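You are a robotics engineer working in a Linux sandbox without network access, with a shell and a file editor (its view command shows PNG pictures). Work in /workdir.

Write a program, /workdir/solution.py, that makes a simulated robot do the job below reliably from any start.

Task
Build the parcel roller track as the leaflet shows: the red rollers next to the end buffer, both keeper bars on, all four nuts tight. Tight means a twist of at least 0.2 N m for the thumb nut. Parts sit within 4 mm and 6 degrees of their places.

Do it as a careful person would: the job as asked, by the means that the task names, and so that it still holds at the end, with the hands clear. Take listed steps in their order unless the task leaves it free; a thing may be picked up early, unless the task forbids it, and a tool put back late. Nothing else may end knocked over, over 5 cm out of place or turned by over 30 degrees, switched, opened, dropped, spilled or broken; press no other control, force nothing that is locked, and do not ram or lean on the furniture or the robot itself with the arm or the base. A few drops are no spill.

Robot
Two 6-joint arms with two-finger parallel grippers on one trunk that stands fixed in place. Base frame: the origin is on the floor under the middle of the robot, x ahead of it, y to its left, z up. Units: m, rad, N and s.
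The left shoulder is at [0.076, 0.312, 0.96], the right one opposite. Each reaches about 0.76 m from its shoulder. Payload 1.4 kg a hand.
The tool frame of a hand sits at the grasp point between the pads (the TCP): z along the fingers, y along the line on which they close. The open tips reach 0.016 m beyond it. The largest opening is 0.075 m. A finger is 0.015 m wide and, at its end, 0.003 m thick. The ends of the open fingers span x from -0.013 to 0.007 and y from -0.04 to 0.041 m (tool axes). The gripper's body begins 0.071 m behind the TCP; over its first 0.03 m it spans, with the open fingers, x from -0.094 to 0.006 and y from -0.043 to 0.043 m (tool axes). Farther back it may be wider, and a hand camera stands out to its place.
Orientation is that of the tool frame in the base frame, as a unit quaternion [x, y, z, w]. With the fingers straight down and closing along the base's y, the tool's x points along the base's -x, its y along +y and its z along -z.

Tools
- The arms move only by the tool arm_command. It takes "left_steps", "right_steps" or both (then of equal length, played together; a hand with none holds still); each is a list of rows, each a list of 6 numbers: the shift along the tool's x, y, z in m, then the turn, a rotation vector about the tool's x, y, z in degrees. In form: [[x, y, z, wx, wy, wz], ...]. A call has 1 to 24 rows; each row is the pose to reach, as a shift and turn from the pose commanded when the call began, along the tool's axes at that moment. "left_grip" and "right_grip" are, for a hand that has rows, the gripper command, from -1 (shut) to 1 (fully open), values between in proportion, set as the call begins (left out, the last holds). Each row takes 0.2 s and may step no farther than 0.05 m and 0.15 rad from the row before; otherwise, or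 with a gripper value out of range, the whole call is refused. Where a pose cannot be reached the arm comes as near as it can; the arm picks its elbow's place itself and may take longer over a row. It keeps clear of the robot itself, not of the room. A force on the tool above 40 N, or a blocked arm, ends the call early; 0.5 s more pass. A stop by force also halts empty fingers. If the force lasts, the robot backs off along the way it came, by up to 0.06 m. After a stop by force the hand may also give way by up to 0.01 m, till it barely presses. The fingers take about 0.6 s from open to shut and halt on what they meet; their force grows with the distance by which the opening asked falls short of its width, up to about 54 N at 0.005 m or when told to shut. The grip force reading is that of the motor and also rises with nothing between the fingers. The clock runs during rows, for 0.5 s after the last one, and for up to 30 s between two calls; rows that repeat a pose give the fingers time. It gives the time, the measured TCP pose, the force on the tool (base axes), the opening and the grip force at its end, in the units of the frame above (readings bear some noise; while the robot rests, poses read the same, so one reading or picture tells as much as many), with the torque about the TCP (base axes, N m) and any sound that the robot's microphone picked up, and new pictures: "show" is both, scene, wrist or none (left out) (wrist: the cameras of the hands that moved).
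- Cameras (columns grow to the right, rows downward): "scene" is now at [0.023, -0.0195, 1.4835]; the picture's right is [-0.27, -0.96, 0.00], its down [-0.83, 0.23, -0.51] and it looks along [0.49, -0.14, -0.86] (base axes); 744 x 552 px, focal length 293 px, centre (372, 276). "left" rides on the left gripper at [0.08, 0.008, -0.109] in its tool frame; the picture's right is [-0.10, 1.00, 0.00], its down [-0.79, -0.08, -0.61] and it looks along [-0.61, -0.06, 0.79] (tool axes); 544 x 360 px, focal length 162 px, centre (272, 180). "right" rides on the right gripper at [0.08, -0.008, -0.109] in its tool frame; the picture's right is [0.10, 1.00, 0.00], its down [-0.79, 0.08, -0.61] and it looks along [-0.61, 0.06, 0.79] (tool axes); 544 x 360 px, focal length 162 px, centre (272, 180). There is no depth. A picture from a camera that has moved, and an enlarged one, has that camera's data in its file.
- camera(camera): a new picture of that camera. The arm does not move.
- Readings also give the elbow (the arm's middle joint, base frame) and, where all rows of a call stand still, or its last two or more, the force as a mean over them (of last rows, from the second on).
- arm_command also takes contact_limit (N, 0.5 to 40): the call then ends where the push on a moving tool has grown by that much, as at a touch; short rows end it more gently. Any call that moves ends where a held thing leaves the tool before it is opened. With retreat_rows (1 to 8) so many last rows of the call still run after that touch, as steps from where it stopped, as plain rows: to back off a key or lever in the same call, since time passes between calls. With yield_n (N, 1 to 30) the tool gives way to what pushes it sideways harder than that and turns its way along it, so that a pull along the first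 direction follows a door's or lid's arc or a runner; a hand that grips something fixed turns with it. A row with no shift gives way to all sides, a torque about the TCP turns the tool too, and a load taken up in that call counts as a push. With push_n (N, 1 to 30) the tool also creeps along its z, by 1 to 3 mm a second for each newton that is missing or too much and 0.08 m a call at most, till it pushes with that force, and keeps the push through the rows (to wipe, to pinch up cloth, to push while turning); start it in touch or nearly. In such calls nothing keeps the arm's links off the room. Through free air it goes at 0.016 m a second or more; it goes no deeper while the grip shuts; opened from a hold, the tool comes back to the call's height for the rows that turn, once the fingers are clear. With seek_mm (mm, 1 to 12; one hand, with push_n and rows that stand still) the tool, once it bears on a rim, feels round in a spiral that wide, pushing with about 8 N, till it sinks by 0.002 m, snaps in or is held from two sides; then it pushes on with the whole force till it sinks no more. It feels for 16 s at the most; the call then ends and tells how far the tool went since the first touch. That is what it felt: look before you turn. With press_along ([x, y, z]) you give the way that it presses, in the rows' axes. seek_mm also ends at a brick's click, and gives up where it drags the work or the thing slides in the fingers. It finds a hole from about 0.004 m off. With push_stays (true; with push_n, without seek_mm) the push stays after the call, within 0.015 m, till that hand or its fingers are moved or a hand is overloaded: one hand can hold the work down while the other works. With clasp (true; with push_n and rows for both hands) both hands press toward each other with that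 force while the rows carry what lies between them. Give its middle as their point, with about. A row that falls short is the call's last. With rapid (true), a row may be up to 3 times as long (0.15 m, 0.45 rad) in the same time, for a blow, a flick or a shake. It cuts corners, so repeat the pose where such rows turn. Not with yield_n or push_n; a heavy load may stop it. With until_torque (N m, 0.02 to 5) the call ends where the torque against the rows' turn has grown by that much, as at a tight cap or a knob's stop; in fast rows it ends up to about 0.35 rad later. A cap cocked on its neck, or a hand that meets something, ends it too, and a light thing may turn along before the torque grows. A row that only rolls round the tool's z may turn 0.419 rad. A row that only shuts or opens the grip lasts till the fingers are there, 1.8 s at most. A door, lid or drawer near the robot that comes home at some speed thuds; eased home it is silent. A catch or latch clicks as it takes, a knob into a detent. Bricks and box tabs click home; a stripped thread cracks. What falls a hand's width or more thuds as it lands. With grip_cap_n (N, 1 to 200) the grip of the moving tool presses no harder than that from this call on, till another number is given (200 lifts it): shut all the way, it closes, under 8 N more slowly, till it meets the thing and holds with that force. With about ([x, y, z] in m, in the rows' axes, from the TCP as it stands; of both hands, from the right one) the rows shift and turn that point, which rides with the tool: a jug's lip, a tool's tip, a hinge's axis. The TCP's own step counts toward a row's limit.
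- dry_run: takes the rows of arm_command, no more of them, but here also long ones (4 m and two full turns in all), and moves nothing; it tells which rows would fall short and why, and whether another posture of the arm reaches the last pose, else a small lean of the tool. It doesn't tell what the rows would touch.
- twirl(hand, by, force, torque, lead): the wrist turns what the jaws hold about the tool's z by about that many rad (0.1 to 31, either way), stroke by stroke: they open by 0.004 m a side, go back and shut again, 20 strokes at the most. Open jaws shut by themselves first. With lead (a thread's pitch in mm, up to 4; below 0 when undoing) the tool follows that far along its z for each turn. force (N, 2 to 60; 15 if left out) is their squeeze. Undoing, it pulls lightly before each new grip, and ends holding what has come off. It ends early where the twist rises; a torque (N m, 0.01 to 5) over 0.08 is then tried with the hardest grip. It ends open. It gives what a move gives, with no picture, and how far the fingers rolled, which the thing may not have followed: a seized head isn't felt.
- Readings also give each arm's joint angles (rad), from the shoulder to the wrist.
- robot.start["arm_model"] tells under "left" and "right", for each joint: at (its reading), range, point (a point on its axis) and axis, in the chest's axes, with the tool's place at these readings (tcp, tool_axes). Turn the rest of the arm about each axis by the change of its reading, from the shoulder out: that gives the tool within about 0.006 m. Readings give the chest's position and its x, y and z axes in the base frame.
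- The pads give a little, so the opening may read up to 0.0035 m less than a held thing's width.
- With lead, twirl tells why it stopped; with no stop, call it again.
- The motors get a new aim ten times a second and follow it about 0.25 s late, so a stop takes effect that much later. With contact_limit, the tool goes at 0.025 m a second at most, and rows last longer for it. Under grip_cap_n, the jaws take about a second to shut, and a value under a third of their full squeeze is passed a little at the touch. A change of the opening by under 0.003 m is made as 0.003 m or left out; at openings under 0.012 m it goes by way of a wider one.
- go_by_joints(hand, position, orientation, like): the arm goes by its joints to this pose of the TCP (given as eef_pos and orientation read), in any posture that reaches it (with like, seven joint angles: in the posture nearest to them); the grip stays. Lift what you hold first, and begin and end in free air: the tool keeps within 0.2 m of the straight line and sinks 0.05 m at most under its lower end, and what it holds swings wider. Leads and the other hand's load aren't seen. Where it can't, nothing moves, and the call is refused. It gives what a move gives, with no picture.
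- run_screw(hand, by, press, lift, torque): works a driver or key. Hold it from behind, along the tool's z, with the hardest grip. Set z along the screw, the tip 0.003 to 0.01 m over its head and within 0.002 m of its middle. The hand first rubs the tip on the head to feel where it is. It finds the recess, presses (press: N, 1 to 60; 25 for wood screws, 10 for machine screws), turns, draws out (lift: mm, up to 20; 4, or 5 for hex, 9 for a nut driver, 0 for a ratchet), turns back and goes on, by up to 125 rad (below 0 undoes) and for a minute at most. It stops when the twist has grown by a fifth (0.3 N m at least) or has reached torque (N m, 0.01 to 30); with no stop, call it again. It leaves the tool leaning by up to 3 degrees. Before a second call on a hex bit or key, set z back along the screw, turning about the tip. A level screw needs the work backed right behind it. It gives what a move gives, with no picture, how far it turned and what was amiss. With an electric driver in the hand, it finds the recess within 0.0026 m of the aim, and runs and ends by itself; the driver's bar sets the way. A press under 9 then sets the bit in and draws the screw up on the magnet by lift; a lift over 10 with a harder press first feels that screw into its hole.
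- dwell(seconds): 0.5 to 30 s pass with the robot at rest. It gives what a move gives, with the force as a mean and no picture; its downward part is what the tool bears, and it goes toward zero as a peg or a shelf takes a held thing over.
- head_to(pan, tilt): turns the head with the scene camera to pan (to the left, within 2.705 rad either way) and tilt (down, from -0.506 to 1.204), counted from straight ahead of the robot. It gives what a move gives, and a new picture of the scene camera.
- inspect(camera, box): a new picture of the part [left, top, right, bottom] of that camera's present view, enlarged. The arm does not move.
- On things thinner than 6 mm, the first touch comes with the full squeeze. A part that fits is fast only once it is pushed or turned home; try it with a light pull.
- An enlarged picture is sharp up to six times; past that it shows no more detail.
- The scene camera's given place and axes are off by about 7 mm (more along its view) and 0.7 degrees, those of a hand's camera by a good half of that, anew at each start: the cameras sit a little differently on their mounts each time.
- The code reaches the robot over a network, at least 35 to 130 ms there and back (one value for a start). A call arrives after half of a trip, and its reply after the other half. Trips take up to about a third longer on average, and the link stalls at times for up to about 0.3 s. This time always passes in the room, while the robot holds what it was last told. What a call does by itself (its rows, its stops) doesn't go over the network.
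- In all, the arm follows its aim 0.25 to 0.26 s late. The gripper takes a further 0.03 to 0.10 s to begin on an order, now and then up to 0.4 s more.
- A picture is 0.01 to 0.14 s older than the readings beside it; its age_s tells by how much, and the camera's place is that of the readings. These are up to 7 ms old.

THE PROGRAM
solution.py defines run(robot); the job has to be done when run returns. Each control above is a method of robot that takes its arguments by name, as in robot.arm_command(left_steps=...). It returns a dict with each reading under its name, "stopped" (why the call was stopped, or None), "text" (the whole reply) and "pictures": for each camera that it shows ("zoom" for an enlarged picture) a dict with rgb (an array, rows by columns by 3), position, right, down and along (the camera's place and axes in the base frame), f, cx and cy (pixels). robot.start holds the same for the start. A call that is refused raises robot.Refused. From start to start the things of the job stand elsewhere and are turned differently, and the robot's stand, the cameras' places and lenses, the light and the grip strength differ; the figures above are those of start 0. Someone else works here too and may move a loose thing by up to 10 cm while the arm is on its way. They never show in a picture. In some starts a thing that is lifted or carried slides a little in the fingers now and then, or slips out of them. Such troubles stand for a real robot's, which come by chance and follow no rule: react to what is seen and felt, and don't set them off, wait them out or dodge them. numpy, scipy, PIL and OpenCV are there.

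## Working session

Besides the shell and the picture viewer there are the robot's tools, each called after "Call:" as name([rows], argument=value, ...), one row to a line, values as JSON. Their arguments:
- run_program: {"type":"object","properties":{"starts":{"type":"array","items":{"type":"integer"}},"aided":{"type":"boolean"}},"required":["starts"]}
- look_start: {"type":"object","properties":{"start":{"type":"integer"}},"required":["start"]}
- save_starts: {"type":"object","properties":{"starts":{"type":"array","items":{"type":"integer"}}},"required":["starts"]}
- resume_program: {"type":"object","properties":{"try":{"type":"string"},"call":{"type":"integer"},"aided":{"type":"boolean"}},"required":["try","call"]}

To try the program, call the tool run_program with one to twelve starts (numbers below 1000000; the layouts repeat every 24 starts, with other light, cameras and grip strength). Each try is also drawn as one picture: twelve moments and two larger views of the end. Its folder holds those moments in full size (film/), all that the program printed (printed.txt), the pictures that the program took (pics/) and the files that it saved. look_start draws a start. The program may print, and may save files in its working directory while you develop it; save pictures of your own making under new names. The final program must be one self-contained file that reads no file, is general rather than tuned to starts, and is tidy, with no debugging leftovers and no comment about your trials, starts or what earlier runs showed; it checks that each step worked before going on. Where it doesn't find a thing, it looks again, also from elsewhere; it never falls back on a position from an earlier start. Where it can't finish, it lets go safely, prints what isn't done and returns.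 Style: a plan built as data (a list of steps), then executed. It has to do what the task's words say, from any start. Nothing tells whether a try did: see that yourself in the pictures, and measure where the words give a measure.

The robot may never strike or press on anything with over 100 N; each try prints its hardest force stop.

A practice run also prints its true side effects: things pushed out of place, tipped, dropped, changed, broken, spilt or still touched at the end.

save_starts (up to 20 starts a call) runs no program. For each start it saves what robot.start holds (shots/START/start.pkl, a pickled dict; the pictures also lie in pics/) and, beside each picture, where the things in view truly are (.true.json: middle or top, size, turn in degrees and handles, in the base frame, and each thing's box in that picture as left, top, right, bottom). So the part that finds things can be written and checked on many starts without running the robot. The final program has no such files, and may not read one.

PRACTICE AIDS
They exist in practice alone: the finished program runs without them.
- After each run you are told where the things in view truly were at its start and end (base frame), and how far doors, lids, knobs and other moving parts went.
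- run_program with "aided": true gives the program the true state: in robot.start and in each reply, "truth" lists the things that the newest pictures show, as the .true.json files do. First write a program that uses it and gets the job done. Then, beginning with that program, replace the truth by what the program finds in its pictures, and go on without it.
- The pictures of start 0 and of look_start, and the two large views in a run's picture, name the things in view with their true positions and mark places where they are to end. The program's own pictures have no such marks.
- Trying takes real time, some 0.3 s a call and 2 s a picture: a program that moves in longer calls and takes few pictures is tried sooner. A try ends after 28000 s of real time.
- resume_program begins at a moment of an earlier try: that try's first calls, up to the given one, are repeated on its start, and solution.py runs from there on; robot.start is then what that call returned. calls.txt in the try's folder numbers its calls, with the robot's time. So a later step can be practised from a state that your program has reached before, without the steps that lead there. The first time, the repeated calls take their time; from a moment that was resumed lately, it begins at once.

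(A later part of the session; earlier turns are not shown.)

```bash
cd /workdir/dev; cat p8_moves.py
```

```text
# ---------------------------------------------------------------- moves among the parts

EMPTY = 0.008       # an opening that none of the parts leaves


def unstopped(reason):
    if reason:
        raise Trouble(f"a move was {reason}")


def way_out(T):
    """The steepest way up in which the pads slide along what is between them."""
    return unit(EZ - T[:3, 1] * T[2, 1])


class Worker:
    """Reaching, taking and letting go, each checked by the readings or a picture."""

    CARRY = 0.115       # height of the TCP over the table on the way

    def __init__(self, robot):
        self.body = Body(robot)
        self.scene = Scene(self.body)
        self.hands = self.body.hands

    def held(self, hand):
        return next((part for part in self.scene.parts if hand in part.grips), None)

    def nearest_hand(self, point):
        return min(self.hands, key=lambda hand: length(hand.chain.base - point))

    def lifted(self, T, height=CARRY):
        return shifted(T, EZ * max(0.0, self.scene.table.p[2] + height - T[2, 3]))

    def aloft(self, hand, T):
        """T raised until the hand and its load pass over all the parts."""
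        part = self.held(hand)
        hang = T[2, 3] - apply(T @ inv(part.grips[hand]), part.shape.points)[:, 2].min() if part else 0
        return self.lifted(T, max(self.CARRY, self.CARRY - 0.023 + hang))

    def clearance(self, T, opening, but=()):
        """How far a hand at T stays from the table and the parts."""
        skin = apply(T, hand_skin(opening))
        berth = np.r_[np.zeros(len(skin) - len(GRIPPER_SKIN)), np.full(len(GRIPPER_SKIN), 6 * MM)]
        room = (skin[:, 2] - berth).min() - self.scene.table.p[2]
        for part in self.scene.parts:
            if part not in but and not part.grips:
                points = apply(inv(part.T), skin)
                near = np.all((points > part.shape.low - 0.012) & (points < part.shape.high + 0.012), 1)
                room = min(room, (part.shape.distance(points[near]) - berth[near]).min(initial=1))
        return room

    def ease(self, hand, T, opening, but=()):
        """How easy it is to work at T: 0 with room all round, less as reach or clearance get tight, or None."""
        reach = min(hand.room(T), hand.room(self.lifted(T)) + 0.004)
        clear = self.clearance(T, opening, but) if reach > 0.006 else 0
        if clear < 0.5 * MM:
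            return None
        return 4 * min(0, reach / 0.03 - 1) + 4 * min(0, clear / (4 * MM) - 1)

    def move(self, ways, **options):
        """Takes the hands through lists of true poses."""
        unstopped(self.body.move({hand: [hand.reading_for(T) for T in way] for hand, way in ways.items()}, **options))

    def travel(self, goals, **options):
        """Up, across and down to the goals. Hands that have none get out of the way first."""
        self.park([hand for hand in self.hands if hand not in goals])
        self.move({hand: [self.aloft(hand, hand.T), self.aloft(hand, T), T] for hand, T in goals.items()}, **options)
        for hand in goals:
            if not hand.aim_known or length(gap(hand.aim, hand.read)[:3]) > 0.012:
                hand.aim, hand.aim_known = hand.read, True

    def park(self, hands):
        homes = {hand: pose((0.25, 0.47 * hand.outward, self.scene.table.p[2] + 0.25),
                            tool_turn(0.5 * hand.outward, 0.2)) for hand in hands}
        homes = {hand: T for hand, T in homes.items() if length(gap(hand.T, T) * (1, 1, 1, 0.1, 0.1, 0.1)) > 0.04}
        if homes:
            self.move({hand: [self.lifted(hand.T), self.lifted(shifted(hand.T, -0.04 * EX), 0.15), T]
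                       for hand, T in homes.items()}, speed=0.22)

    def step_to(self, goals, speed=0.05, **options):
        """Moves the aims by what the hands lack to their goals."""
        ways = {hand: [nudged(hand.aim, gap(hand.read, hand.reading_for(T)))] for hand, T in goals.items()}
        unstopped(self.body.move(ways, speed=speed, **options))

    def settle(self, goals, within, tries=4):
        """Corrects until the hands are at their goals, within the given shifts and turns in the base's axes."""
        for _ in range(tries):
            off = {hand: T for hand, T in goals.items() if np.any(np.abs(gap(hand.T, T)) > within)}
            if not off:
                return True
            self.step_to(off)
        return False

    def grip(self, hands, opening):
        self.body.play({hand: [hand.aim] for hand in hands}, opening=opening)

    def see(self, hands, *parts, zoom_on=None):
        """Looks with the hands' cameras, and makes sure that the parts are where they were thought to be."""
        self.scene.look(hands, zoom_on, parts)
        for part in parts:
            witnesses = [part] + [bar for bar in self.scene.all("bar") if bar.parent is part and bar.sought > 50]
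            if any(hand.opening < EMPTY for hand in part.grips):
                raise Trouble(f"the {part.kind} has slipped out of the fingers")
            if part.shape and max(witness.share for witness in witnesses) < (0.35 if part.grips else 0.5):
                if part.kind in ROLLERS and not part.grips:
                    self.scene.remove(part)
                raise Trouble(f"the {part.kind} is not where it was ({part.seen} of {part.sought} edge points)")

    def take(self, part, grasps, opening, width, hover, askew=0.0):
        """Takes a part; grasps gives each hand's pose in the part's axes. Askew, it may stay that much wider."""
        hands = list(grasps)

        def goals(back=0.0):
            return {hand: shifted(part.T @ G, back * way_out(part.T @ G)) for hand, G in grasps.items()}

        if not all(hand.calibrated for hand in hands):
            self.travel({hand: self.lifted(T) for hand, T in goals(hover).items()}, opening=opening)
            self.see(hands, part)
            self.move({hand: [T] for hand, T in goals(hover).items()})
        else:
            self.travel(goals(hover), opening=opening)
        self.see(hands, part)
        self.settle(goals(hover), doubt((2, 2, 6), 1.5), 2)
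        self.step_to(goals())
        self.settle(goals(), doubt((2.5, 2.5, 2), 1.5), 3)
        if any(length(hand.p - T[:3, 3]) > 6 * MM for hand, T in goals().items()):
            raise Trouble(f"the fingers do not get down round the {part.kind}")
        self.grip(hands, 0)
        if any(not width - 5 * MM < hand.opening < width + askew + 3 * MM for hand in hands):
            raise Trouble(f"the fingers did not shut on the {part.kind}")
        part.origin, part.seat, part.fallen = (part.parent, part.local), None, False
        part.put(part.T, hands[0])
        part.hold(hands)
        for hand, G in part.grips.items():
            G[:3, 3] += G[:3, 1] * (G[:3, 1] @ (grasps[hand] - G)[:3, 3])
        part.follow()

    def goals(self, part, holder, seat, height):
        """The hands' poses that have the part which they grip at a height over its seat."""
        return {hand: shifted(holder.T @ seat @ G, EZ * height) for hand, G in part.grips.items()}

    def bring_over(self, part, holder, seat, height):
        hands = list(part.grips)
        self.move({hand: [shifted(hand.T, 0.03 * EZ)] for hand in hands}, speed=0.08)
        self.travel(self.goals(part, holder, seat, height))
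        self.see(hands, part, holder)

    def misses(self, part, seat):
        """How far the hands are from holding the part in its seat on the frame: sideways and upward."""
        misses = np.array([hand.p - T[:3, 3] for hand, T in self.goals(part, self.scene.frame, seat, 0.0).items()])
        return np.linalg.norm(misses[:, :2], axis=1).max(), misses[:, 2].max()

    def onto_pins(self, part, seat, depth):
        """Lowers a part until its holes have caught the studs or pins, whose tips it meets that high over its seat.

        A single camera is least sure along its line of sight, so later tries aim a little nearer and farther.
        """
        frame, hands = self.scene.frame, list(part.grips)

        def lower(height):
            self.step_to(self.goals(part, frame, aim, depth + height))
            return self.misses(part, aim)

        self.bring_over(part, frame, seat, depth + 0.016)
        sight = unit(hands[0].camera.T[:3, 2] * (1, 1, 0)) @ frame.T[:3, :3] * (len(hands) == 1)
        for attempt, aside in enumerate((0, 0, 0, 2, -2, 0, 3.5, -3.5, 0, 0)):
            aim = shifted(seat, sight * aside * MM)
            lower(0.008)
            self.see(hands, part, frame, zoom_on=part)
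            if lower(0.003)[0] < (1.5 + attempt / 4) * MM:
                sunk = depth - lower(-0.008)[1]
                if sunk > 0.0055 or sunk > 0.001 and depth - lower(-0.009)[1] > 0.0055:
                    part.origin = None
                    return
            self.move({hand: [T] for hand, T in self.goals(part, frame, aim, depth + 0.02).items()}, speed=0.05)
        raise Trouble(f"the {part.kind} does not go onto its pins")

    def slide_down(self, part, seat):
        """Works a part down its pins, level and with a shake. Where it catches, it is eased up and shaken wider."""
        hands, rows = list(part.grips), np.arange(1, 25)
        shake = np.c_[11 * np.sin(rows * 2 * np.pi / 5), 9 * np.sin(rows * 2 * np.pi / 8), 0 * rows] * MM
        shake *= np.minimum(1, (24 - rows) / 4)[:, None]
        height, caught = self.misses(part, seat)[1], False
        for _ in range(14):
            sink, width = (0.008, 1.0) if caught else (0.012, 0.4)
            goals = self.goals(part, self.scene.frame, seat, max(-0.003, height - sink))
            steps = {hand: gap(hand.read, hand.reading_for(T)) for hand, T in goals.items()}
            unstopped(self.body.play({hand: [shifted(nudged(hand.aim, step * min(1, k / 14)), width * v)
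                                             for k, v in zip(rows, shake)] for hand, step in steps.items()}))
            before, height = height, self.misses(part, seat)[1]
            if height < 0.003:
                return
            caught = height > 0.012 or before - height < 0.003
            if before - height < 0.003:
                self.move({hand: [shifted(hand.T, 0.004 * EZ)] for hand in hands}, speed=0.05)
                height = self.misses(part, seat)[1]
        raise Trouble(f"the {part.kind} sticks on its pins")

    def set_down(self, part, holder, place):
        """Lays a part on the table, on the rollers or into a roller's slot."""
        self.bring_over(part, holder, place, 0.028)
        self.settle(self.goals(part, holder, place, 0.028), doubt((2, 2, 8), 1), 2)
        self.step_to(self.goals(part, holder, place, 0.012))
        self.settle(self.goals(part, holder, place, 0.012), doubt((1.5, 1, 3), 0.6), 3)
        self.step_to(self.goals(part, holder, place, -0.003))
        self.let_go(part, holder, place)

    def let_go(self, part, holder, place=None, back=0.04):
        """Opens the fingers and draws them back. The part is then at the place, or else where they held it."""
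        hands = list(part.grips)
        part.follow()
        part.put(part.T if place is None else holder.T @ place, holder)
        part.hold([])
        self.grip(hands, hands[0].last_open)
        self.withdraw(hands, back)

    def withdraw(self, hands, back):
        self.move({hand: [shifted(hand.T, back * way_out(hand.T))] for hand in hands}, speed=0.08)

    def free_place(self, part, allowed=lambda spot: True, R=None):
        """The nearest free place on the table where the hands can stand the part that they hold: flat, or tilted as R."""
        scene, R = self.scene, turn(EZ * yaw_of(part.T)) if R is None else R
        height = -(part.shape.points @ R[2]).min()
        spots = apply(scene.table.T, SPOTS[::2, ::2].reshape(-1, 3))
        spots = sorted(spots[scene.room_at(spots) > 0.035], key=lambda spot: length(spot - part.p))
        for spot, eighth in product(filter(allowed, spots), (0, 1, -1, 2, -2, 3, -3, 4)):
            place = flat_pose([*spot[:2], height], eighth * np.pi / 4) @ pose(R=R)
            if scene.room_at(apply(place, part.shape.points[::10])).min() > 0.02:
                eases = [self.ease(hand, T, hand.last_open) for hand, T in self.goals(part, scene.table, place, 0.0).items()]
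                if None not in eases and min(eases) > -1.5:
                    return place
        raise Trouble(f"there is no free place for the {part.kind}")

    def put_back(self, part):
        """Lays a part where it came from, or on a free place if that is out of reach."""
        holder, place = part.origin
        if any(hand.room(T) < 0.006 for hand, T in self.goals(part, holder, place, 0.028).items()):
            holder, place = self.scene.table, self.free_place(part)
        self.set_down(part, holder, place)

    def lower_to_touch(self, hands):
        for hand in hands:
            lowest = self.scene.table.p[2] + 0.02
            self.body.move({hand: [shifted(hand.read, EZ * min(0.0, lowest - hand.p[2]))]}, contact_limit=8)

    def free_hands(self):
        """Puts down what the hands still hold, and opens and lifts them."""
        for part in [part for part in self.scene.parts if part.grips]:
            holding = [hand for hand in part.grips if hand.opening > EMPTY]
            try:
                if len(holding) == len(part.grips):
                    self.put_back(part) if part.origin else self.let_go(part, self.scene.frame)
            except Trouble as trouble:
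                print(f"  while putting the {part.kind} down: {trouble}")
            if part.grips:
                self.lower_to_touch([hand for hand in part.grips if hand.opening > EMPTY])
                self.grip(list(part.grips), holding[0].last_open if holding else Hand.WIDEST / 2)
                self.scene.remove(part)
        for hand in self.hands:
            if hand.p[2] < self.scene.table.p[2] + self.CARRY - 0.01 or hand.opening < EMPTY:
                self.grip([hand], hand.last_open)
                self.withdraw([hand], 0.04)
```

```bash
cd /workdir/dev; sed -n 1,260p p9_job.py
```

```text
# ---------------------------------------------------------------- the steps of the job

ROLLER_WIDTH, ROLLER_OPENING = 0.0282, 0.039
BAR_WIDTH, BAR_OPENING = 0.016, 0.027
NUT_WIDTH, NUT_OPENING = 0.0266, 0.04
BUFFER_WIDTH, BUFFER_OPENING = 0.022, 0.04
PITCH = 0.001
TWIST = 0.42        # N m beyond the arm's own friction: twice what the leaflet asks
BAR_LEANS = (0, 10, 20, 25, 30, 35)
NUT_LEANS, NUT_YAWS = (10, 20, 30, 35), np.arange(-135, 136, 15) * DEG
TURNING_LEANS = np.arange(-45, 40, 7) * DEG
BUFFER_LEANS = (0, 10, -10, 20, -20)
BUFFER_SEATS = [BUFFER_SEAT @ flat_pose((0, 0, 0), yaw) for yaw in (0, np.pi)]
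LOOKOUTS = ((0.4, 0.48, 0), (0.54, 0.25, -90), (0.48, 0.3, 90))     # x, y and yaw of the left hand; the right one mirrors


def bar_grasp(hand, T, lean):
    """The grasp by the hole on the hand's side of a bar that lies at T, with the camera beyond the bar's end."""
    end = hand.outward * np.sign(T[1, 0])
    return pose(np.array([end * (BAR_HOLE + lean / 8), 0, 12]) * MM, tool_turn(np.pi * (end > 0), lean * DEG))


def nut_grasp(p, yaw, lean):
    """The hand's pose round an upright nut whose middle is at p."""
    return flat_pose(p, yaw) @ pose(np.array([-lean / 6, 0, 13.5]) * MM, tool_turn(0, lean * DEG))


def buffer_grasp(side, tip, lean, along):
    """A grasp across the buffer's thickness with the fingers tipped towards its +x, and the opening that it needs."""
    if tip < 0:
        G, opening = buffer_grasp(side, -tip, lean, along)
        return flat_pose((0, 0, 0), np.pi) @ G, opening
    tilt, gap_mm = turn(-EY * tip * DEG), 9
    cos, _, sin = across = tilt @ EX
    R = tilt @ tool_turn(side * np.pi / 2, lean * DEG)
    lowest = -20 + (gap_mm + 3) * sin + 6 * abs(np.sin(lean * DEG))
    near_tip = np.array([-11, along, max(lowest, 25 - (30 + 22 * sin) / cos)])
    width = ((11, 0, 25) - near_tip) @ across
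    return pose((near_tip + across * width / 2 - 16 * R[:, 2]) * MM, R), (width + 2 * gap_mm) * MM


def one_of(parts, name):
    if not parts:
        raise Trouble(f"no loose {name} is in sight")
    return parts[0]


def standing_out(part, seat):
    """How far the part's highest corner is above where it is with the part in its seat."""
    corners = np.array(list(product(*zip(part.shape.low, part.shape.high))))
    return apply(part.local, corners)[:, 2].max() - apply(seat, corners)[:, 2].max()


class Job(Worker):
    """The steps. Each starts from what the scene shows, so it can be tried again, and does nothing if it is done."""

    def __init__(self, robot):
        super().__init__(robot)
        self.tight = set()

    def survey(self):
        """Surveys the table, and seeks what is missing with the hands' cameras. A nut at a new place may have fallen."""
        scene, first = self.scene, not self.scene.frame
        standing = [nut.p for nut in self.loose_nuts() if not nut.fallen]
        self.park(self.hands)
        scene.survey()
        for (x, y, yaw), hand in product(LOOKOUTS, self.hands):
            T = pose((x, y * hand.outward, scene.table.p[2] + 0.14), tool_turn(yaw * hand.outward * DEG))
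            if scene.missing() and hand.room(T) > 0.01:
                self.travel({hand: T})
                scene.find_missing(scene.look([hand])[0], list(scene.parts))
        for nut in self.loose_nuts():
            nut.fallen |= not first and all(length(nut.p - p) > 0.008 for p in standing)

    def find_parts(self):
        """Finds all parts, and stands fallen nuts upright again."""
        for _ in range(8):
            self.survey()
            nut = next((nut for nut in self.loose_nuts() if not self.stands(nut)), None)
            if not nut:
                return
            self.turn_over(nut)
        raise Trouble("a fallen nut cannot be stood upright")

    def check(self):
        self.find_parts()
        scene = self.scene
        kinds = ["steel"] * 6 + ["red"] * 2 + ["bar"] * 2 + ["nut"] * 4 + ["buffer"]
        parts = [scene.at(scene.frame, seat) for seat in ROLLER_SEATS + BAR_SEATS + NUT_SEATS + [BUFFER_SEAT]]
        wrong = [kind for kind, part in zip(kinds, parts) if not part or part.kind != kind]
        if wrong:
            raise Trouble(f"not seen in place: {', '.join(wrong)}")

    def roller_move(self, hand, roller, holder, seat, start=None):
        """The easiest way for a hand to move a roller into a seat: (ease, grasp, seat as turned for it), or None."""
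        start = roller.T if start is None else start
        toward = np.sign(start[:3, 1] @ (hand.chain.base - start[:3, 3]))
        target = holder.T @ seat
        target = target @ flat_pose((0, 0, 0), np.pi * (np.sign(target[:3, 1] @ (hand.chain.base - target[:3, 3])) != toward))
        best = None
        for height, offset, lean in product((6, 11, 15) if roller.seat is None else (6,), (0, 15, 30), (20, 10, 0, 30, 37)):
            ease = -abs(lean - 15) / 25 - offset / 20 - (height - 6) / 4
            if best and ease <= best[0]:
                continue
            G = pose(np.array([0, toward * offset, height]) * MM, tool_turn(-toward * np.pi / 2, lean * DEG))
            pick = self.easiest_spin(hand, start, G, roller)
            place = pick and self.easiest_spin(hand, target, G, roller)
            if place and (not best or ease + pick[0] + place[0] > best[0]):
                best = ease + pick[0] + place[0], pick[1] @ G, inv(holder.T) @ target @ place[1] @ inv(pick[1])
        return best

    def easiest_spin(self, hand, T, G, roller):
        """A roller may be held from any side: the easiest turn of the grasp G about its axis."""
        best = None
        for angle in (0, 10, -10, 20, -20, 30, -30):
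            if not best or -abs(angle) / 15 > best[0]:
                spin = pose(R=turn(EY * angle * DEG))
                ease = self.ease(hand, T @ spin @ G, ROLLER_OPENING, [roller])
                if ease is not None and (not best or ease - abs(angle) / 15 > best[0]):
                    best = ease - abs(angle) / 15, spin
        return best

    def carry_roller(self, hand, roller, holder, seat, move):
        _, grasp, turned_seat = move
        self.take(roller, {hand: grasp}, ROLLER_OPENING, ROLLER_WIDTH, 0.035)
        self.set_down(roller, holder, turned_seat)
        roller.local = roller.seat = seat
        self.see([hand], roller)

    def deliver(self, rollers, holder, seat):
        """Brings one of the rollers into a seat, by way of a free slot of the frame if one hand cannot do it."""
        scene = self.scene
        for group in rollers:
            options = [(move, hand, roller) for roller in group for hand in self.hands
                       if (move := self.roller_move(hand, roller, holder, seat))]
            if options:
                move, hand, roller = max(options, key=lambda option: option[0][0])
                return self.carry_roller(hand, roller, holder, seat, move)
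        options, stops = [], ROLLER_SEATS if holder is scene.frame else ROLLER_SEATS[:6]
        for roller in [roller for group in rollers for roller in group]:
            for stop in (stop for stop in stops if stop is not seat and not scene.at(scene.frame, stop)):
                for first, second in (self.hands, self.hands[::-1]):
                    there = self.roller_move(first, roller, scene.frame, stop)
                    onward = there and self.roller_move(second, roller, holder, seat, scene.frame.T @ stop)
                    if onward:
                        options.append((there[0] + onward[0], first, roller, stop, there))
        if not options:
            raise Trouble("no hand reaches both a roller and its slot")
        ease, hand, roller, stop, move = max(options, key=first_of)
        self.carry_roller(hand, roller, scene.frame, stop, move)
        self.deliver([[roller]], holder, seat)

    def spare(self, kind):
        """The rollers of a kind to choose from: any that lie astray, or those at the buffer's end and the others."""
        frame = self.scene.frame
        placed = [self.scene.at(frame, seat) for seat in (ROLLER_SEATS[6:] if kind == "red" else ROLLER_SEATS[:6])]
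        loose = [roller for roller in self.scene.all(kind) if roller not in placed]
        astray = [roller for roller in loose if roller.parent.kind != "rack"]
        if astray or not loose:
            return [[one_of(astray, kind + " roller")]]
        return [[roller for roller in loose if ((inv(frame.T) @ roller.T)[0, 3] > 0) == end] for end in (True, False)]

    def roller(self, kind, slot):
        frame, seat = self.scene.frame, ROLLER_SEATS[slot]
        if not self.scene.at(frame, seat):
            self.deliver(self.spare(kind), frame, seat)

    def gather_reds(self):
        """Moves the red rollers to the rack at the buffer's end, while there are slots free to hand them over in."""
        scene = self.scene
        rack = max(scene.all("rack"), key=lambda rack: (inv(scene.frame.T) @ rack.T)[0, 3])
        reds = [roller for roller in scene.all("red") if roller.parent is not rack]
        for roller, seat in zip(reds, [seat for seat in RACK_SEATS if not scene.at(rack, seat)]):
            self.deliver([[roller]], rack, seat)

    def bar_seats(self):
        """The seats of the bars: on the near rail and on the far one."""
        return sorted(BAR_SEATS, key=lambda seat: (self.scene.frame.T @ seat)[0, 3])

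    def loose_bars(self):
        """The bars that are not on their studs: a fallen one first, then by their nearness, one on the rollers last."""
        frame = self.scene.frame
        loose = [bar for bar in self.scene.all("bar") if not self.scene.on_studs(bar)]
        return sorted(loose, key=lambda bar: (not bar.fallen, bar.parent is frame, length(bar.p - frame.p)))

    def bar_hold(self, bar, place, tip):
        """The easiest hold by a bar's holes, with the hands tipped about its length, that also serves at the place.

        Gives (ease, the tip as a pose, grasps, opening), or None.
        """
        roll = pose(R=turn(EX * tip * DEG))
        opening = BAR_OPENING + BAR_WIDTH * abs(np.sin(tip * DEG))
        total, grasps = -abs(tip) / 4, {}
        for hand in self.hands:
            options = []
            for lean in BAR_LEANS:
                G = bar_grasp(hand, bar.T, lean)
                eases = [self.ease(hand, bar.T @ roll @ G, opening, [bar]), self.ease(hand, place @ G, BAR_OPENING, [bar])]
                if None not in eases:
                    options.append((sum(eases) - abs(lean - 20) / 30, roll @ G))
            if not options:
                return None
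            ease, grasps[hand] = max(options, key=first_of)
            total += ease
        return total, roll, grasps, opening

    def take_bar(self, bar, seat):
        """Takes a bar in both hands. Gives the seat, turned end for end if the bar lies the other way round."""
        frame = self.scene.frame
        seat = seat @ flat_pose((0, 0, 0), np.pi * (bar.T[:3, 0] @ frame.T[:3, 0] < 0))
        tips = (0,) if self.scene.on_studs(bar) else (0, 8, -8, 16, -16, 24, -24)
        holds = [hold for tip in tips if (hold := self.bar_hold(bar, frame.T @ seat, tip))]
        if not holds:
            raise Trouble("the hands do not reach a keeper bar or its place")
        _, roll, grasps, opening = max(holds, key=first_of)
        self.take(bar, grasps, opening, BAR_WIDTH, 0.03, askew=opening - BAR_OPENING)
        bar.put(bar.T @ roll)       # the pads turn it square to themselves
        bar.hold(self.hands)
        for hand in self.hands:
            hand.last_open = BAR_OPENING
        return seat

    def pull_needed(self):
        """How far the frame has to come towards the robot for the hands to work at its far rail."""
        place = self.scene.frame.T @ self.bar_seats()[1] @ pose(EZ * 0.035)
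        for pull in np.arange(0, 0.2, 0.005):
            T = shifted(place, -pull * EX)
            if all(max(hand.room(T @ bar_grasp(hand, T, lean)) for lean in BAR_LEANS) > 0.02 for hand in self.hands):
                return pull
        raise Trouble("the frame's far rail cannot be brought within reach")

    def clear_front(self):
        """Moves what lies where the frame has to be pulled: the second bar onto the rollers, nuts to the side."""
        scene, frame, pull = self.scene, self.scene.frame, self.pull_needed()
        bars, near = self.loose_bars(), self.bar_seats()[0]

        def berth(points):
            points = np.concatenate([points + (step, 0, 0.01) for step in np.linspace(0, pull, 12)])
            return frame.shape.distance(apply(inv(frame.T), points)).min() if pull else np.inf

        for bar in [bar for bar in bars if bar.fallen][:1] or bars[1:]:
            if bar.fallen or bar.parent is scene.table and berth(apply(bar.T, bar.shape.points)) < 0.036:
                seat = self.take_bar(bar, on_frame(np.mean(STUDS), 25 * np.sign(near[1, 3]), AXLE_Z + 14.1 + 8))
                self.set_down(bar, frame, seat)
                self.see(self.hands, bar)
        for nut in self.loose_nuts():
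            if berth(nut.p[None]) < 0.032:
                self.move_nut([nut], lambda spot: berth(spot[None]) > 0.045)

    def bar(self, which):
        frame, seat = self.scene.frame, self.bar_seats()[which == "far"]
        bar = self.scene.at(frame, seat)
        if bar and bar.seat is not None:
            return
        if bar:
            seat = self.take_bar(bar, seat)
            bar.origin = None
        else:
```

```bash
cd /workdir/dev; sed -n 261,520p p9_job.py; cat pa_run.py; cat x0.py; cat e0.py; cat t_fall.py
```

```text
            bar = one_of(self.loose_bars(), "keeper bar")
            seat = self.take_bar(bar, seat)
            self.onto_pins(bar, seat, (STUD_TOP - RAIL_TOP) * MM)
        self.slide_down(bar, seat)
        self.let_go(bar, frame, seat)
        self.see(self.hands, bar)
        if standing_out(bar, seat) > 2.5 * MM:
            raise Trouble("a keeper bar is not down on its rail")
        bar.seat = seat

    def pull_frame(self):
        """Draws the frame nearer by the bar on its near studs, until the far studs are within reach."""
        frame, pull = self.scene.frame, self.pull_needed()
        if pull > 0.005 and not self.scene.at(frame, self.bar_seats()[1]):
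            bar = self.scene.at(frame, self.bar_seats()[0])
            seat = self.take_bar(bar, self.bar_seats()[0])
            goals, bar.origin = self.goals(bar, frame, seat, 0.0), None
            for _ in range(25):
                left = {hand: (hand.p - T[:3, 3])[0] + pull + 0.003 for hand, T in goals.items()}
                if max(left.values()) < 0.004:
                    break
                ahead = max(0.0, np.mean(list(left.values())) - 0.015)
                self.step_to({hand: shifted(T, (ahead - pull - 0.003) * EX) for hand, T in goals.items()}, speed=0.04)
            self.body.move({hand: [hand.read] for hand in self.hands}, speed=0.05)
            bar.follow()
            moved = bar.T @ inv(seat)
            frame.put(flat_pose([*moved[:2, 3], frame.p[2]], yaw_of(moved)))
            self.let_go(bar, frame, seat)
            bar.seat = seat
            self.see(self.hands, frame, bar)

    def stroke_range(self, hand, place, lean):
        """The longest run of yaws in which a hand can work at a nut's place: its lowest and its highest."""
        yaws = np.arange(-150, 151, 5) * DEG
        ok = [min(hand.room(nut_grasp(place + EZ * rise, yaw, lean)) for rise in (0, 0.03)) > 0.014 for yaw in yaws]
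        runs = np.flatnonzero(np.diff(np.r_[0, ok, 0])).reshape(-1, 2)
        return yaws[max(runs, key=np.ptp) - (0, 1)] if len(runs) else np.zeros(2)

    def nut_work(self, seat):
        """The hand for a nut's seat, its lean, and the yaws at which its strokes begin and end."""
        place, options = (self.scene.frame.T @ seat)[:3, 3], []
        for hand, lean in product(self.hands, NUT_LEANS):
            yaws, own_end = self.stroke_range(hand, place, lean), hand.outward * (place - self.scene.frame.p)[1] > 0
            options.append((min(np.ptp(yaws) / DEG, 190) - lean / 2 + 30 * own_end, hand, lean, yaws))
        _, hand, lean, yaws = max(options, key=first_of)
        half = min(np.ptp(yaws), np.pi) / 2
        if half < 15 * DEG:
            raise Trouble("a stud is out of reach")
        return hand, lean, yaws.mean() + half, yaws.mean() - half

    def loose_nuts(self):
        return [nut for nut in self.scene.all("nut") if nut.parent is self.scene.table]

    def nut_hold(self, hands, leans, nuts):
        """The easiest way to take one of the upright nuts: (ease, hand, nut, the hand's pose), or None."""
        options = []
        for hand, nut, lean, yaw in product(hands, nuts, leans, NUT_YAWS):
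            T = nut_grasp(nut.p, yaw, lean)
            ease = self.ease(hand, T, NUT_OPENING, [nut])
            if ease is not None:
                options.append((ease - abs(yaw) / 2 - 5 * length(nut.p - hand.chain.base), hand, nut, T))
        return max(options, key=first_of, default=None)

    def take_nut(self, hold):
        if not hold:
            raise Trouble("no hand reaches a nut")
        _, hand, nut, T = hold
        self.take(nut, {hand: inv(nut.T) @ T}, NUT_OPENING, NUT_WIDTH, 0.03)
        return nut

    def move_nut(self, nuts, allowed):
        """Stands one of the nuts on the nearest free spot that is allowed."""
        nut = self.take_nut(self.nut_hold(self.hands, (0, *NUT_LEANS), nuts))
        hands = list(nut.grips)
        self.set_down(nut, self.scene.table, self.free_place(nut, allowed))
        self.see(hands, nut)

    def fetch_nut(self, hand, lean):
        """Takes a nut with that lean of the hand. If none stands where it can, one is moved there first."""
        def handy(spot):
            eases = (self.ease(hand, nut_grasp(spot + 0.009 * EZ, yaw, lean), NUT_OPENING) for yaw in NUT_YAWS)
            return any(ease is not None and ease > -1.5 for ease in eases)

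        nuts = self.loose_nuts()
        if one_of(nuts, "thumb nut") and not self.nut_hold([hand], [lean], nuts):
            self.move_nut(nuts, handy)
        return self.take_nut(self.nut_hold([hand], [lean], nuts))

    def stands(self, nut):
        """Tells whether a nut stands upright on the table, after a close look if it may have fallen."""
        view = nut.fallen and self.nut_hold(self.hands, NUT_LEANS, [Thing("nut", self.lifted(nut.T))])
        if view:
            self.travel({view[1]: view[3]}, opening=NUT_OPENING)
            self.see([view[1]], nut, zoom_on=nut)
            if lies_flat(nut, 7 * MM, 20 * DEG):
                nut.local, nut.fallen = pose([*nut.local[:2, 3], -nut.shape.low[2]]), False
        return not nut.fallen

    def turn_over(self, nut):
        """Takes a fallen nut across its axis and sets it down on the table, as nearly upright as the hand can lean."""
        heading = np.arctan2(nut.T[1, 2], nut.T[0, 2])
        yaws = NUT_YAWS if abs(nut.T[2, 2]) > 0.97 else (wrap(heading), wrap(heading + np.pi))
        options = []
        for hand, yaw, lean in product(self.hands, yaws, TURNING_LEANS):
            T = pose(nut.p, tool_turn(yaw, lean)) @ pose(-0.013 * EZ)
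            ease = self.ease(hand, T, NUT_OPENING, [nut])
            if ease is not None:
                ends = [tool_turn(np.copysign(np.pi / 2, yaw), end) @ (inv(T) @ nut.T)[:3, :3] for end in TURNING_LEANS]
                R = max(ends, key=lambda end: end[2, 2])
                options.append((ease - np.arccos(min(R[2, 2], 1)) / (8 * DEG) - abs(lean), hand, nut, T, R))
        *hold, R = max(options, key=first_of, default=[None])
        self.take_nut(hold)
        place = self.free_place(nut, lambda spot: self.scene.room_at(spot[None])[0] > 0.05, R)
        self.set_down(nut, self.scene.table, place)
        nut.fallen = True

    def nut(self, index):
        frame, seat = self.scene.frame, NUT_SEATS[index]
        nut = self.scene.at(frame, seat)
        if nut and index in self.tight:
            return
        self.tight.discard(index)
        hand, lean, begin, end = self.nut_work(seat)
        if nut:
            self.travel({hand: nut_grasp(nut.p + 0.03 * EZ, begin, lean)}, opening=NUT_OPENING)
        else:
            nut = self.fetch_nut(hand, lean)
            spin = begin - yaw_of(frame.T @ seat @ nut.grips[hand] @ pose(R=DOWN))
            self.onto_pins(nut, seat @ flat_pose((0, 0, 0), spin), (STUD_TOP - RAIL_TOP - 16) * MM)
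            self.let_go(nut, frame, back=0.002)
            nut.local, nut.seat = shifted(seat, EZ * (nut.local - seat)[2, 3]), seat
        self.screw_down(hand, nut, seat, lean, begin, end)
        self.tight.add(index)
        self.withdraw([hand], 0.035)

    def screw_down(self, hand, nut, seat, lean, begin, end):
        """Turns a nut stroke by stroke until it sits on the bar and stands a firm twist."""
        def arc(first, last, rise=0.0):
            yaws = np.linspace(first, last, int(abs(last - first) / 0.27) + 2)[1:]
            return [hand.reading_for(nut_grasp(nut.p + rise * EZ, yaw, lean)) for yaw in yaws]

        def yaw():
            return yaw_of(hand.T @ pose(R=DOWN))

        def height():
            return (nut.local - seat)[2, 3]

        free, turned, snug = [0.1], 0.0, False
        for stroke in range(80):
            if stroke < 2 or stroke % 4 == 0 or snug:
                self.see([hand], nut, zoom_on=nut if snug else None)
            self.settle({hand: nut_grasp(nut.p, begin, lean)}, doubt((2.5, 2.5, 1.5), 2), 3)
            start = hand.aim
            self.grip([hand], 0)
            if abs(hand.opening - NUT_WIDTH) > 0.004:
                raise Trouble("the fingers did not shut on the nut")
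            tight = snug and self.twist(hand, nut, np.median(free) + TWIST)
            snug = not tight and bool(self.body.move({hand: arc(yaw(), end, -0.001)}, until_torque=0.2))
            free += [] if snug else [hand.torque[2]]
            self.grip([hand], NUT_OPENING)
            if tight:
                return
            turned += begin - yaw()
            sunk = np.clip(PITCH * (begin - yaw()) / (2 * np.pi), 0, max(height(), 0))
            nut.local = shifted(nut.local, -sunk * EZ)
            if turned > 2 * np.pi * 10:
                break
            if stroke < 1:
                self.see([hand], nut)
            self.body.move({hand: arc(yaw(), begin, 0.002)[:-1] + [shifted(start, -sunk * EZ)]})
        raise Trouble("a nut does not get tight")

    def twist(self, hand, nut, torque):
        """Turns a nut on in small steps. Tells whether the twist reached that torque."""
        for _ in range(7):
            centre = apply(hand.aim @ inv(hand.T), nut.p)
            self.body.play({hand: [pose(centre, turn(-EZ * 5 * DEG)) @ pose(-centre) @ hand.aim]})
            if hand.torque[2] > torque:
                return True
        return False

    def buffer_hold(self, buffer, leans, to_seat):
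        """The easiest way to take the standing buffer: (ease, hand, grasp, opening, tip), or None."""
        best = None
        for tip, lean, along, side, hand in product(range(0, 60, 4), leans, (0, -15, 15), (-1, 1), self.hands):
            base = -tip / 8 - abs(lean) / 12 - abs(along) / 25
            if best and base <= best[0]:
                continue
            tip *= np.sign(buffer.T[:3, 0] @ (buffer.p - hand.chain.base))
            G, opening = buffer_grasp(side, tip, lean, along)
            T, upright = buffer.T @ G, pose(R=turn(EY * tip * DEG)) @ G
            ease = self.ease(hand, T, opening, [buffer])
            if ease is None or self.ease(hand, shifted(T, 0.05 * way_out(T)), opening) is None:
                continue
            if to_seat:
                ends = [self.ease(hand, self.scene.frame.T @ seat @ upright, BUFFER_OPENING, [buffer]) for seat in BUFFER_SEATS]
                ease += max((end for end in ends if end is not None), default=-np.inf)
            if base + ease > (best[0] if best else -np.inf):
                best = base + ease, hand, G, opening, tip
        return best

    def take_buffer(self, buffer, hold):
        """Takes the buffer, with the fingers tipped as far as the reach needs. The pads then turn it towards their plane."""
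        if not hold:
            raise Trouble("no hand reaches the end buffer")
        _, hand, G, opening, tip = hold
        self.take(buffer, {hand: G}, opening, BUFFER_WIDTH, 0.05, askew=opening - BUFFER_OPENING)
        way = np.sign(tip) or 1
        rest = way * np.clip((hand.opening + 0.001 - BUFFER_WIDTH) / 0.02, 0, abs(tip) * DEG)
        edge, across = np.array([11 * way, 0, 25]) * MM, way * turn(-EY * tip * DEG) @ EX
        onto_pad = across * (hand.opening / 2 - across @ (edge - buffer.grips[hand][:3, 3]))
        buffer.put(buffer.T @ pose(edge + onto_pad, turn(EY * (rest - tip * DEG))) @ pose(-edge))
        buffer.hold([hand])
        hand.last_open = BUFFER_OPENING
        self.withdraw([hand], 0.05)
        self.see([hand], buffer, zoom_on=buffer)
        return hand

    def fetch_buffer(self, buffer):
        """Takes the buffer in a grip that suits its pins. If it stands too far off for that, brings it nearer first."""
        hold = self.buffer_hold(buffer, BUFFER_LEANS, True)
        if not hold:
            hand = self.take_buffer(buffer, self.buffer_hold(buffer, (*BUFFER_LEANS, 35, -35, 50), False))
            base = self.nearest_hand((self.scene.frame.T @ BUFFER_SEAT)[:3, 3]).chain.base
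            place = self.free_place(buffer, lambda spot: length((spot - base)[:2]) < 0.48)
            self.set_down(buffer, self.scene.table, place)
            self.see([hand], buffer)
            hold = self.buffer_hold(buffer, BUFFER_LEANS, True)
        return self.take_buffer(buffer, hold)

    def buffer(self):
        frame = self.scene.frame
        if not self.scene.at(frame, BUFFER_SEAT):
            buffer = one_of(self.scene.all("buffer"), "end buffer")
            hand = self.fetch_buffer(buffer)
            seat = max(BUFFER_SEATS, key=lambda seat: hand.room(frame.T @ seat @ buffer.grips[hand]))
            self.onto_pins(buffer, seat, (PIN_TOP - TIE_TOP) * MM)
            self.slide_down(buffer, seat)
            self.let_go(buffer, frame, seat, 0.045)
            self.see([hand], buffer, zoom_on=buffer)


# ---------------------------------------------------------------- the plan

PLAN = [
    ("find the parts", Job.find_parts),
    ("steel roller into slot 6", Job.roller, "steel", 5),
    ("red rollers to the buffer's end", Job.gather_reds),
    *[(f"steel roller into slot {slot + 1}", Job.roller, "steel", slot) for slot in (3, 4, 2, 1, 0)],
    *[(f"red roller into slot {slot + 1}", Job.roller, "red", slot) for slot in (6, 7)],
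    ("clear the table before the frame", Job.clear_front),
    ("near keeper bar", Job.bar, "near"),
    ("draw the frame within reach", Job.pull_frame),
    ("far keeper bar", Job.bar, "far"),
    *[(f"thumb nut {index + 1} on and tight", Job.nut, index) for index in range(4)],
    ("end buffer", Job.buffer),
    ("check the track", Job.check),
]
TRIES = 6


def carry_out(job, name, step, *arguments):
    """Tries a step, after trouble again with free hands and a new survey. Tells whether it is done."""
    for attempt in range(TRIES):
        try:
            if attempt:
                job.free_hands()
                job.find_parts()
            step(job, *arguments)
            return True
        except (Trouble, job.body.robot.Refused) as trouble:
            print(f"{name}: {trouble}")
    return False


def work(job):
    for number, entry in enumerate(PLAN):
        if not carry_out(job, *entry):
            job.free_hands()
            job.park(job.hands)
            print("Not done:", "; ".join(name for name, *_ in PLAN[number:]))
            return
    print("The track is built.")


def run(robot):
    work(Job(robot))


# ---- development aids
import pickle as _pk, base64 as _b64, zlib as _z, time as _time, traceback as _tb
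np.set_printoptions(precision=4,suppress=True,linewidth=170)
RESUME=None
U=np.r_[[1000]*3,[180/np.pi]*3]
def fmt(g): return ' '.join('%5.1f'%v for v in g*U[:len(g)])
def light(r):
    r=dict(r); r['pictures']={k:{a:b for a,b in v.items() if a!='rgb'} for k,v in r.get('pictures',{}).items()}; return r
class Logged:
    def __init__(s,robot):
        s._r=robot; s.start=robot.start; s.Refused=robot.Refused; s.log=[]; s.state=None; s.base=0; s.t=0
        if RESUME:
            s.state=_pk.loads(_z.decompress(_b64.b64decode(RESUME))); s.now=robot.start; s.start=s.state['start']; s.base=s.state['call']
    def __getattr__(s,name):
        def f(**k):
            r=getattr(s._r,name)(**k); s.log.append(dict(name=name,args=k,reply=light(r))); s.t=r.get('time',s.t)
            if r.get('stopped'): T_('STOP',r['stopped'][:150])
            if r.get('sound') or 'thud' in r.get('text',''): T_('SOUND',r.get('sound'))
            return r
        return f
    def save(s): _pk.dump(dict(start=s._r.start,log=s.log),open('log.pkl','wb'))
_ROBOT=[None]; _TRACE=[None]
def T_(*a):
    r=_ROBOT[0]
    if _TRACE[0] is None: _TRACE[0]=open('trace.txt','w')
    print('%4d %6.1f'%(r.base+len(r.log),r.t),*a,file=_TRACE[0],flush=True)
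def plain(o): return {k:v for k,v in vars(o).items() if isinstance(v,(np.ndarray,int,float,bool,str,set,np.number,np.bool_))}
def state_of(j):
    r=j.body.robot; s=j.scene; nodes=[s.table]+j.hands+s.parts
    return dict(seats=1,start=light(r.start),call=r.base+len(r.log),reply=light(j.body.reply),greens=j.body.greens,hands=[(plain(h),h.camera.local,[f.local for f in h.fingers]) for h in j.hands],
        scene=plain(s),job=plain(j),table=s.table.local,eye=s.eye and s.eye.local,
        parts=[(p.kind,nodes.index(p.parent),p.local,{j.hands.index(h):G for h,G in p.grips.items()},p.origin and p.origin[0] in nodes and (nodes.index(p.origin[0]),p.origin[1]),plain(p)) for p in s.parts])
def mark(j,name):
    st=state_of(j); _pk.dump(st,open(f"state_{st['call']}.pkl",'wb')); T_('MARK',name)
def make(robot):
    _ROBOT[0]=robot; j=Job(robot); st=robot.state
    if st:
        s=j.scene; j.body.greens=st['greens']; j.body.reply=st['reply']; vars(s).update(st['scene']); vars(j).update(st['job']); s.table.local=st['table']; s.eye=None if st['eye'] is None else Thing('camera',st['eye'])
        for h,(v,c,fs) in zip(j.hands,st['hands']):
            vars(h).update(v); h.camera.local=c
            for f,l in zip(h.fingers,fs): f.local=l
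        s.parts=[Thing(p[0],np.eye(4)) for p in st['parts']]; nodes=[s.table]+j.hands+s.parts
        for t,(k,i,l,g,*more) in zip(s.parts,st['parts']):
            if more: vars(t).update(more[1]); t.origin=(nodes[more[0][0]],more[0][1]) if more[0] else None
            t.parent,t.local,t.grips=nodes[i],l,{j.hands[h]:G for h,G in g.items()}
            if 'seats' not in st and t.parent.kind in('frame','rack'):
                q=min(RACK_SEATS if t.parent.kind=='rack' else {'bar':BAR_SEATS,'nut':NUT_SEATS,'buffer':[BUFFER_SEAT]}.get(k,ROLLER_SEATS),key=lambda q:length((q-l)[:3,3]))
                if length((q-l)[:2,3])<0.007: t.seat=q@flat_pose((0,0,0),np.pi*(l[0,0]<0))
    return j
def _wrap(cls,name,before=None,after=None):
    old=getattr(cls,name)
    def new(s,*a,**k):
        b=before(s,*a,**k) if before else None
        r=old(s,*a,**k)
        if after: after(s,r,b,*a,**k)
        return r
    setattr(cls,name,new)
def _where(p): return '%s(%s %.0f%s)'%(p.kind,' '.join('%.3f'%v for v in p.p),yaw_of(p.T)/DEG,' FALLEN %.0f'%(np.arccos(np.clip(p.T[2,2],-1,1))/DEG) if p.fallen else '')
_wrap(Scene,'look',lambda s,hands,*a,**k:({h:h.T for h in hands},{p:p.local for p in s.parts}),
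      lambda s,r,b,hands,*a,**k:T_('  look',' '.join(h.side[0]+'['+fmt(gap(b[0][h],h.T))+']' for h in hands),
            ' '.join('%s %d/%d%s'%(p.kind,p.seen,p.sought,'['+fmt(gap(b[1][p],p.local))+']' if length(gap(b[1][p],p.local)[:3])>0.0015 or p.grips else '') for p in s.parts
                     if p in b[1] and (p.grips or p.kind in('frame','rack','bar') or min(length(p.p-h.p) for h in hands)<0.06) and p.local is not b[1][p])))
_wrap(Scene,'survey',None,lambda s,r,b,*a,**k:T_('survey missing',s.missing(),' '.join(_where(p) for p in s.parts if p.parent is s.table),'| load',' '.join(p.kind[:3] for p in s.parts if p.parent is s.frame)))
_wrap(Worker,'take',lambda s,part,grasps,*a,**k:T_('take',_where(part),' '.join('%s tilt %.0f'%(h.side,np.arccos(-(part.T@G)[2,2])/DEG) for h,G in grasps.items())),
      lambda s,r,b,part,grasps,*a,**k:T_('  taken',' '.join('['+fmt(gap(G,part.grips[h]))+'] %.4f'%h.opening for h,G in grasps.items())))
_wrap(Worker,'misses',None,lambda s,r,b,part,seat:T_('  miss',' | '.join(fmt(h.p-T[:3,3])+' F '+str(h.force) for h,T in s.goals(part,s.scene.frame,seat,0.0).items())))
_wrap(Worker,'let_go',lambda s,part,holder,place=None,*a,**k:T_('  let go',part.kind,'' if place is None else ' '.join('['+fmt(gap(T,h.T))+'] F '+str(h.force) for h,T in s.goals(part,holder,place,0.0).items())))
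_wrap(Job,'twist',None,lambda s,r,b,hand,nut,torque:T_('  twist',r,hand.torque[2],'asked %.2f'%torque,'h %.1f'%((nut.local[2,3]-NUT_SEATS[0][2,3])/MM)))
_wrap(Job,'stands',lambda s,nut:nut.fallen,lambda s,r,b,nut:b and T_('  stands',r,_where(nut)))
_wrap(Job,'pull_needed',None,lambda s,r,b:T_('  pull needed %.3f'%r))
_carry_out=carry_out
def carry_out(job,name,step,*a):
    mark(job,name); return _carry_out(job,name,step,*a)
_init=Trouble.__init__
def _tr(s,*a): _init(s,*a); T_('TROUBLE',*a)
Trouble.__init__=_tr
_wrap(Worker,'free_hands',lambda s:mark(s,'free hands'))
FIRST=None
def run(robot):
    global PLAN
    robot=Logged(robot)
    try:
        j=make(robot)
        if FIRST: PLAN=PLAN[[e[0] for e in PLAN].index(FIRST):]
        work(j)
    finally:
        robot.save()

from rp import *
from rp import _time
import sys
old=Scene.good_trials
def gt(s,picture,kind,guesses,least,load=()):
    r=old(s,picture,kind,guesses,0 if least==0.35 else least,load)
    if least==0.35:
        for sc,g,_ in r[:8]: print('     %.2f'%sc,_where(g[0]),g[0].seen,g[0].sought)
    return [x for x in r if x[0]>least]
Scene.good_trials=gt
from rp import _where
ims=[]
for spec in sys.argv[1:]:
    run,s,c=map(int,spec.split(':'))
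    j=at(run,s,c); t=_time.time()
    try: j.scene.survey()
    except End as e: print(e)
    print('%.1f s'%(_time.time()-t))
    ims.append(overlay(j.shots[-1],j.scene.things,mag=1.3))
montage(ims,min(2,len(ims)),'/tmp/m.png')
```

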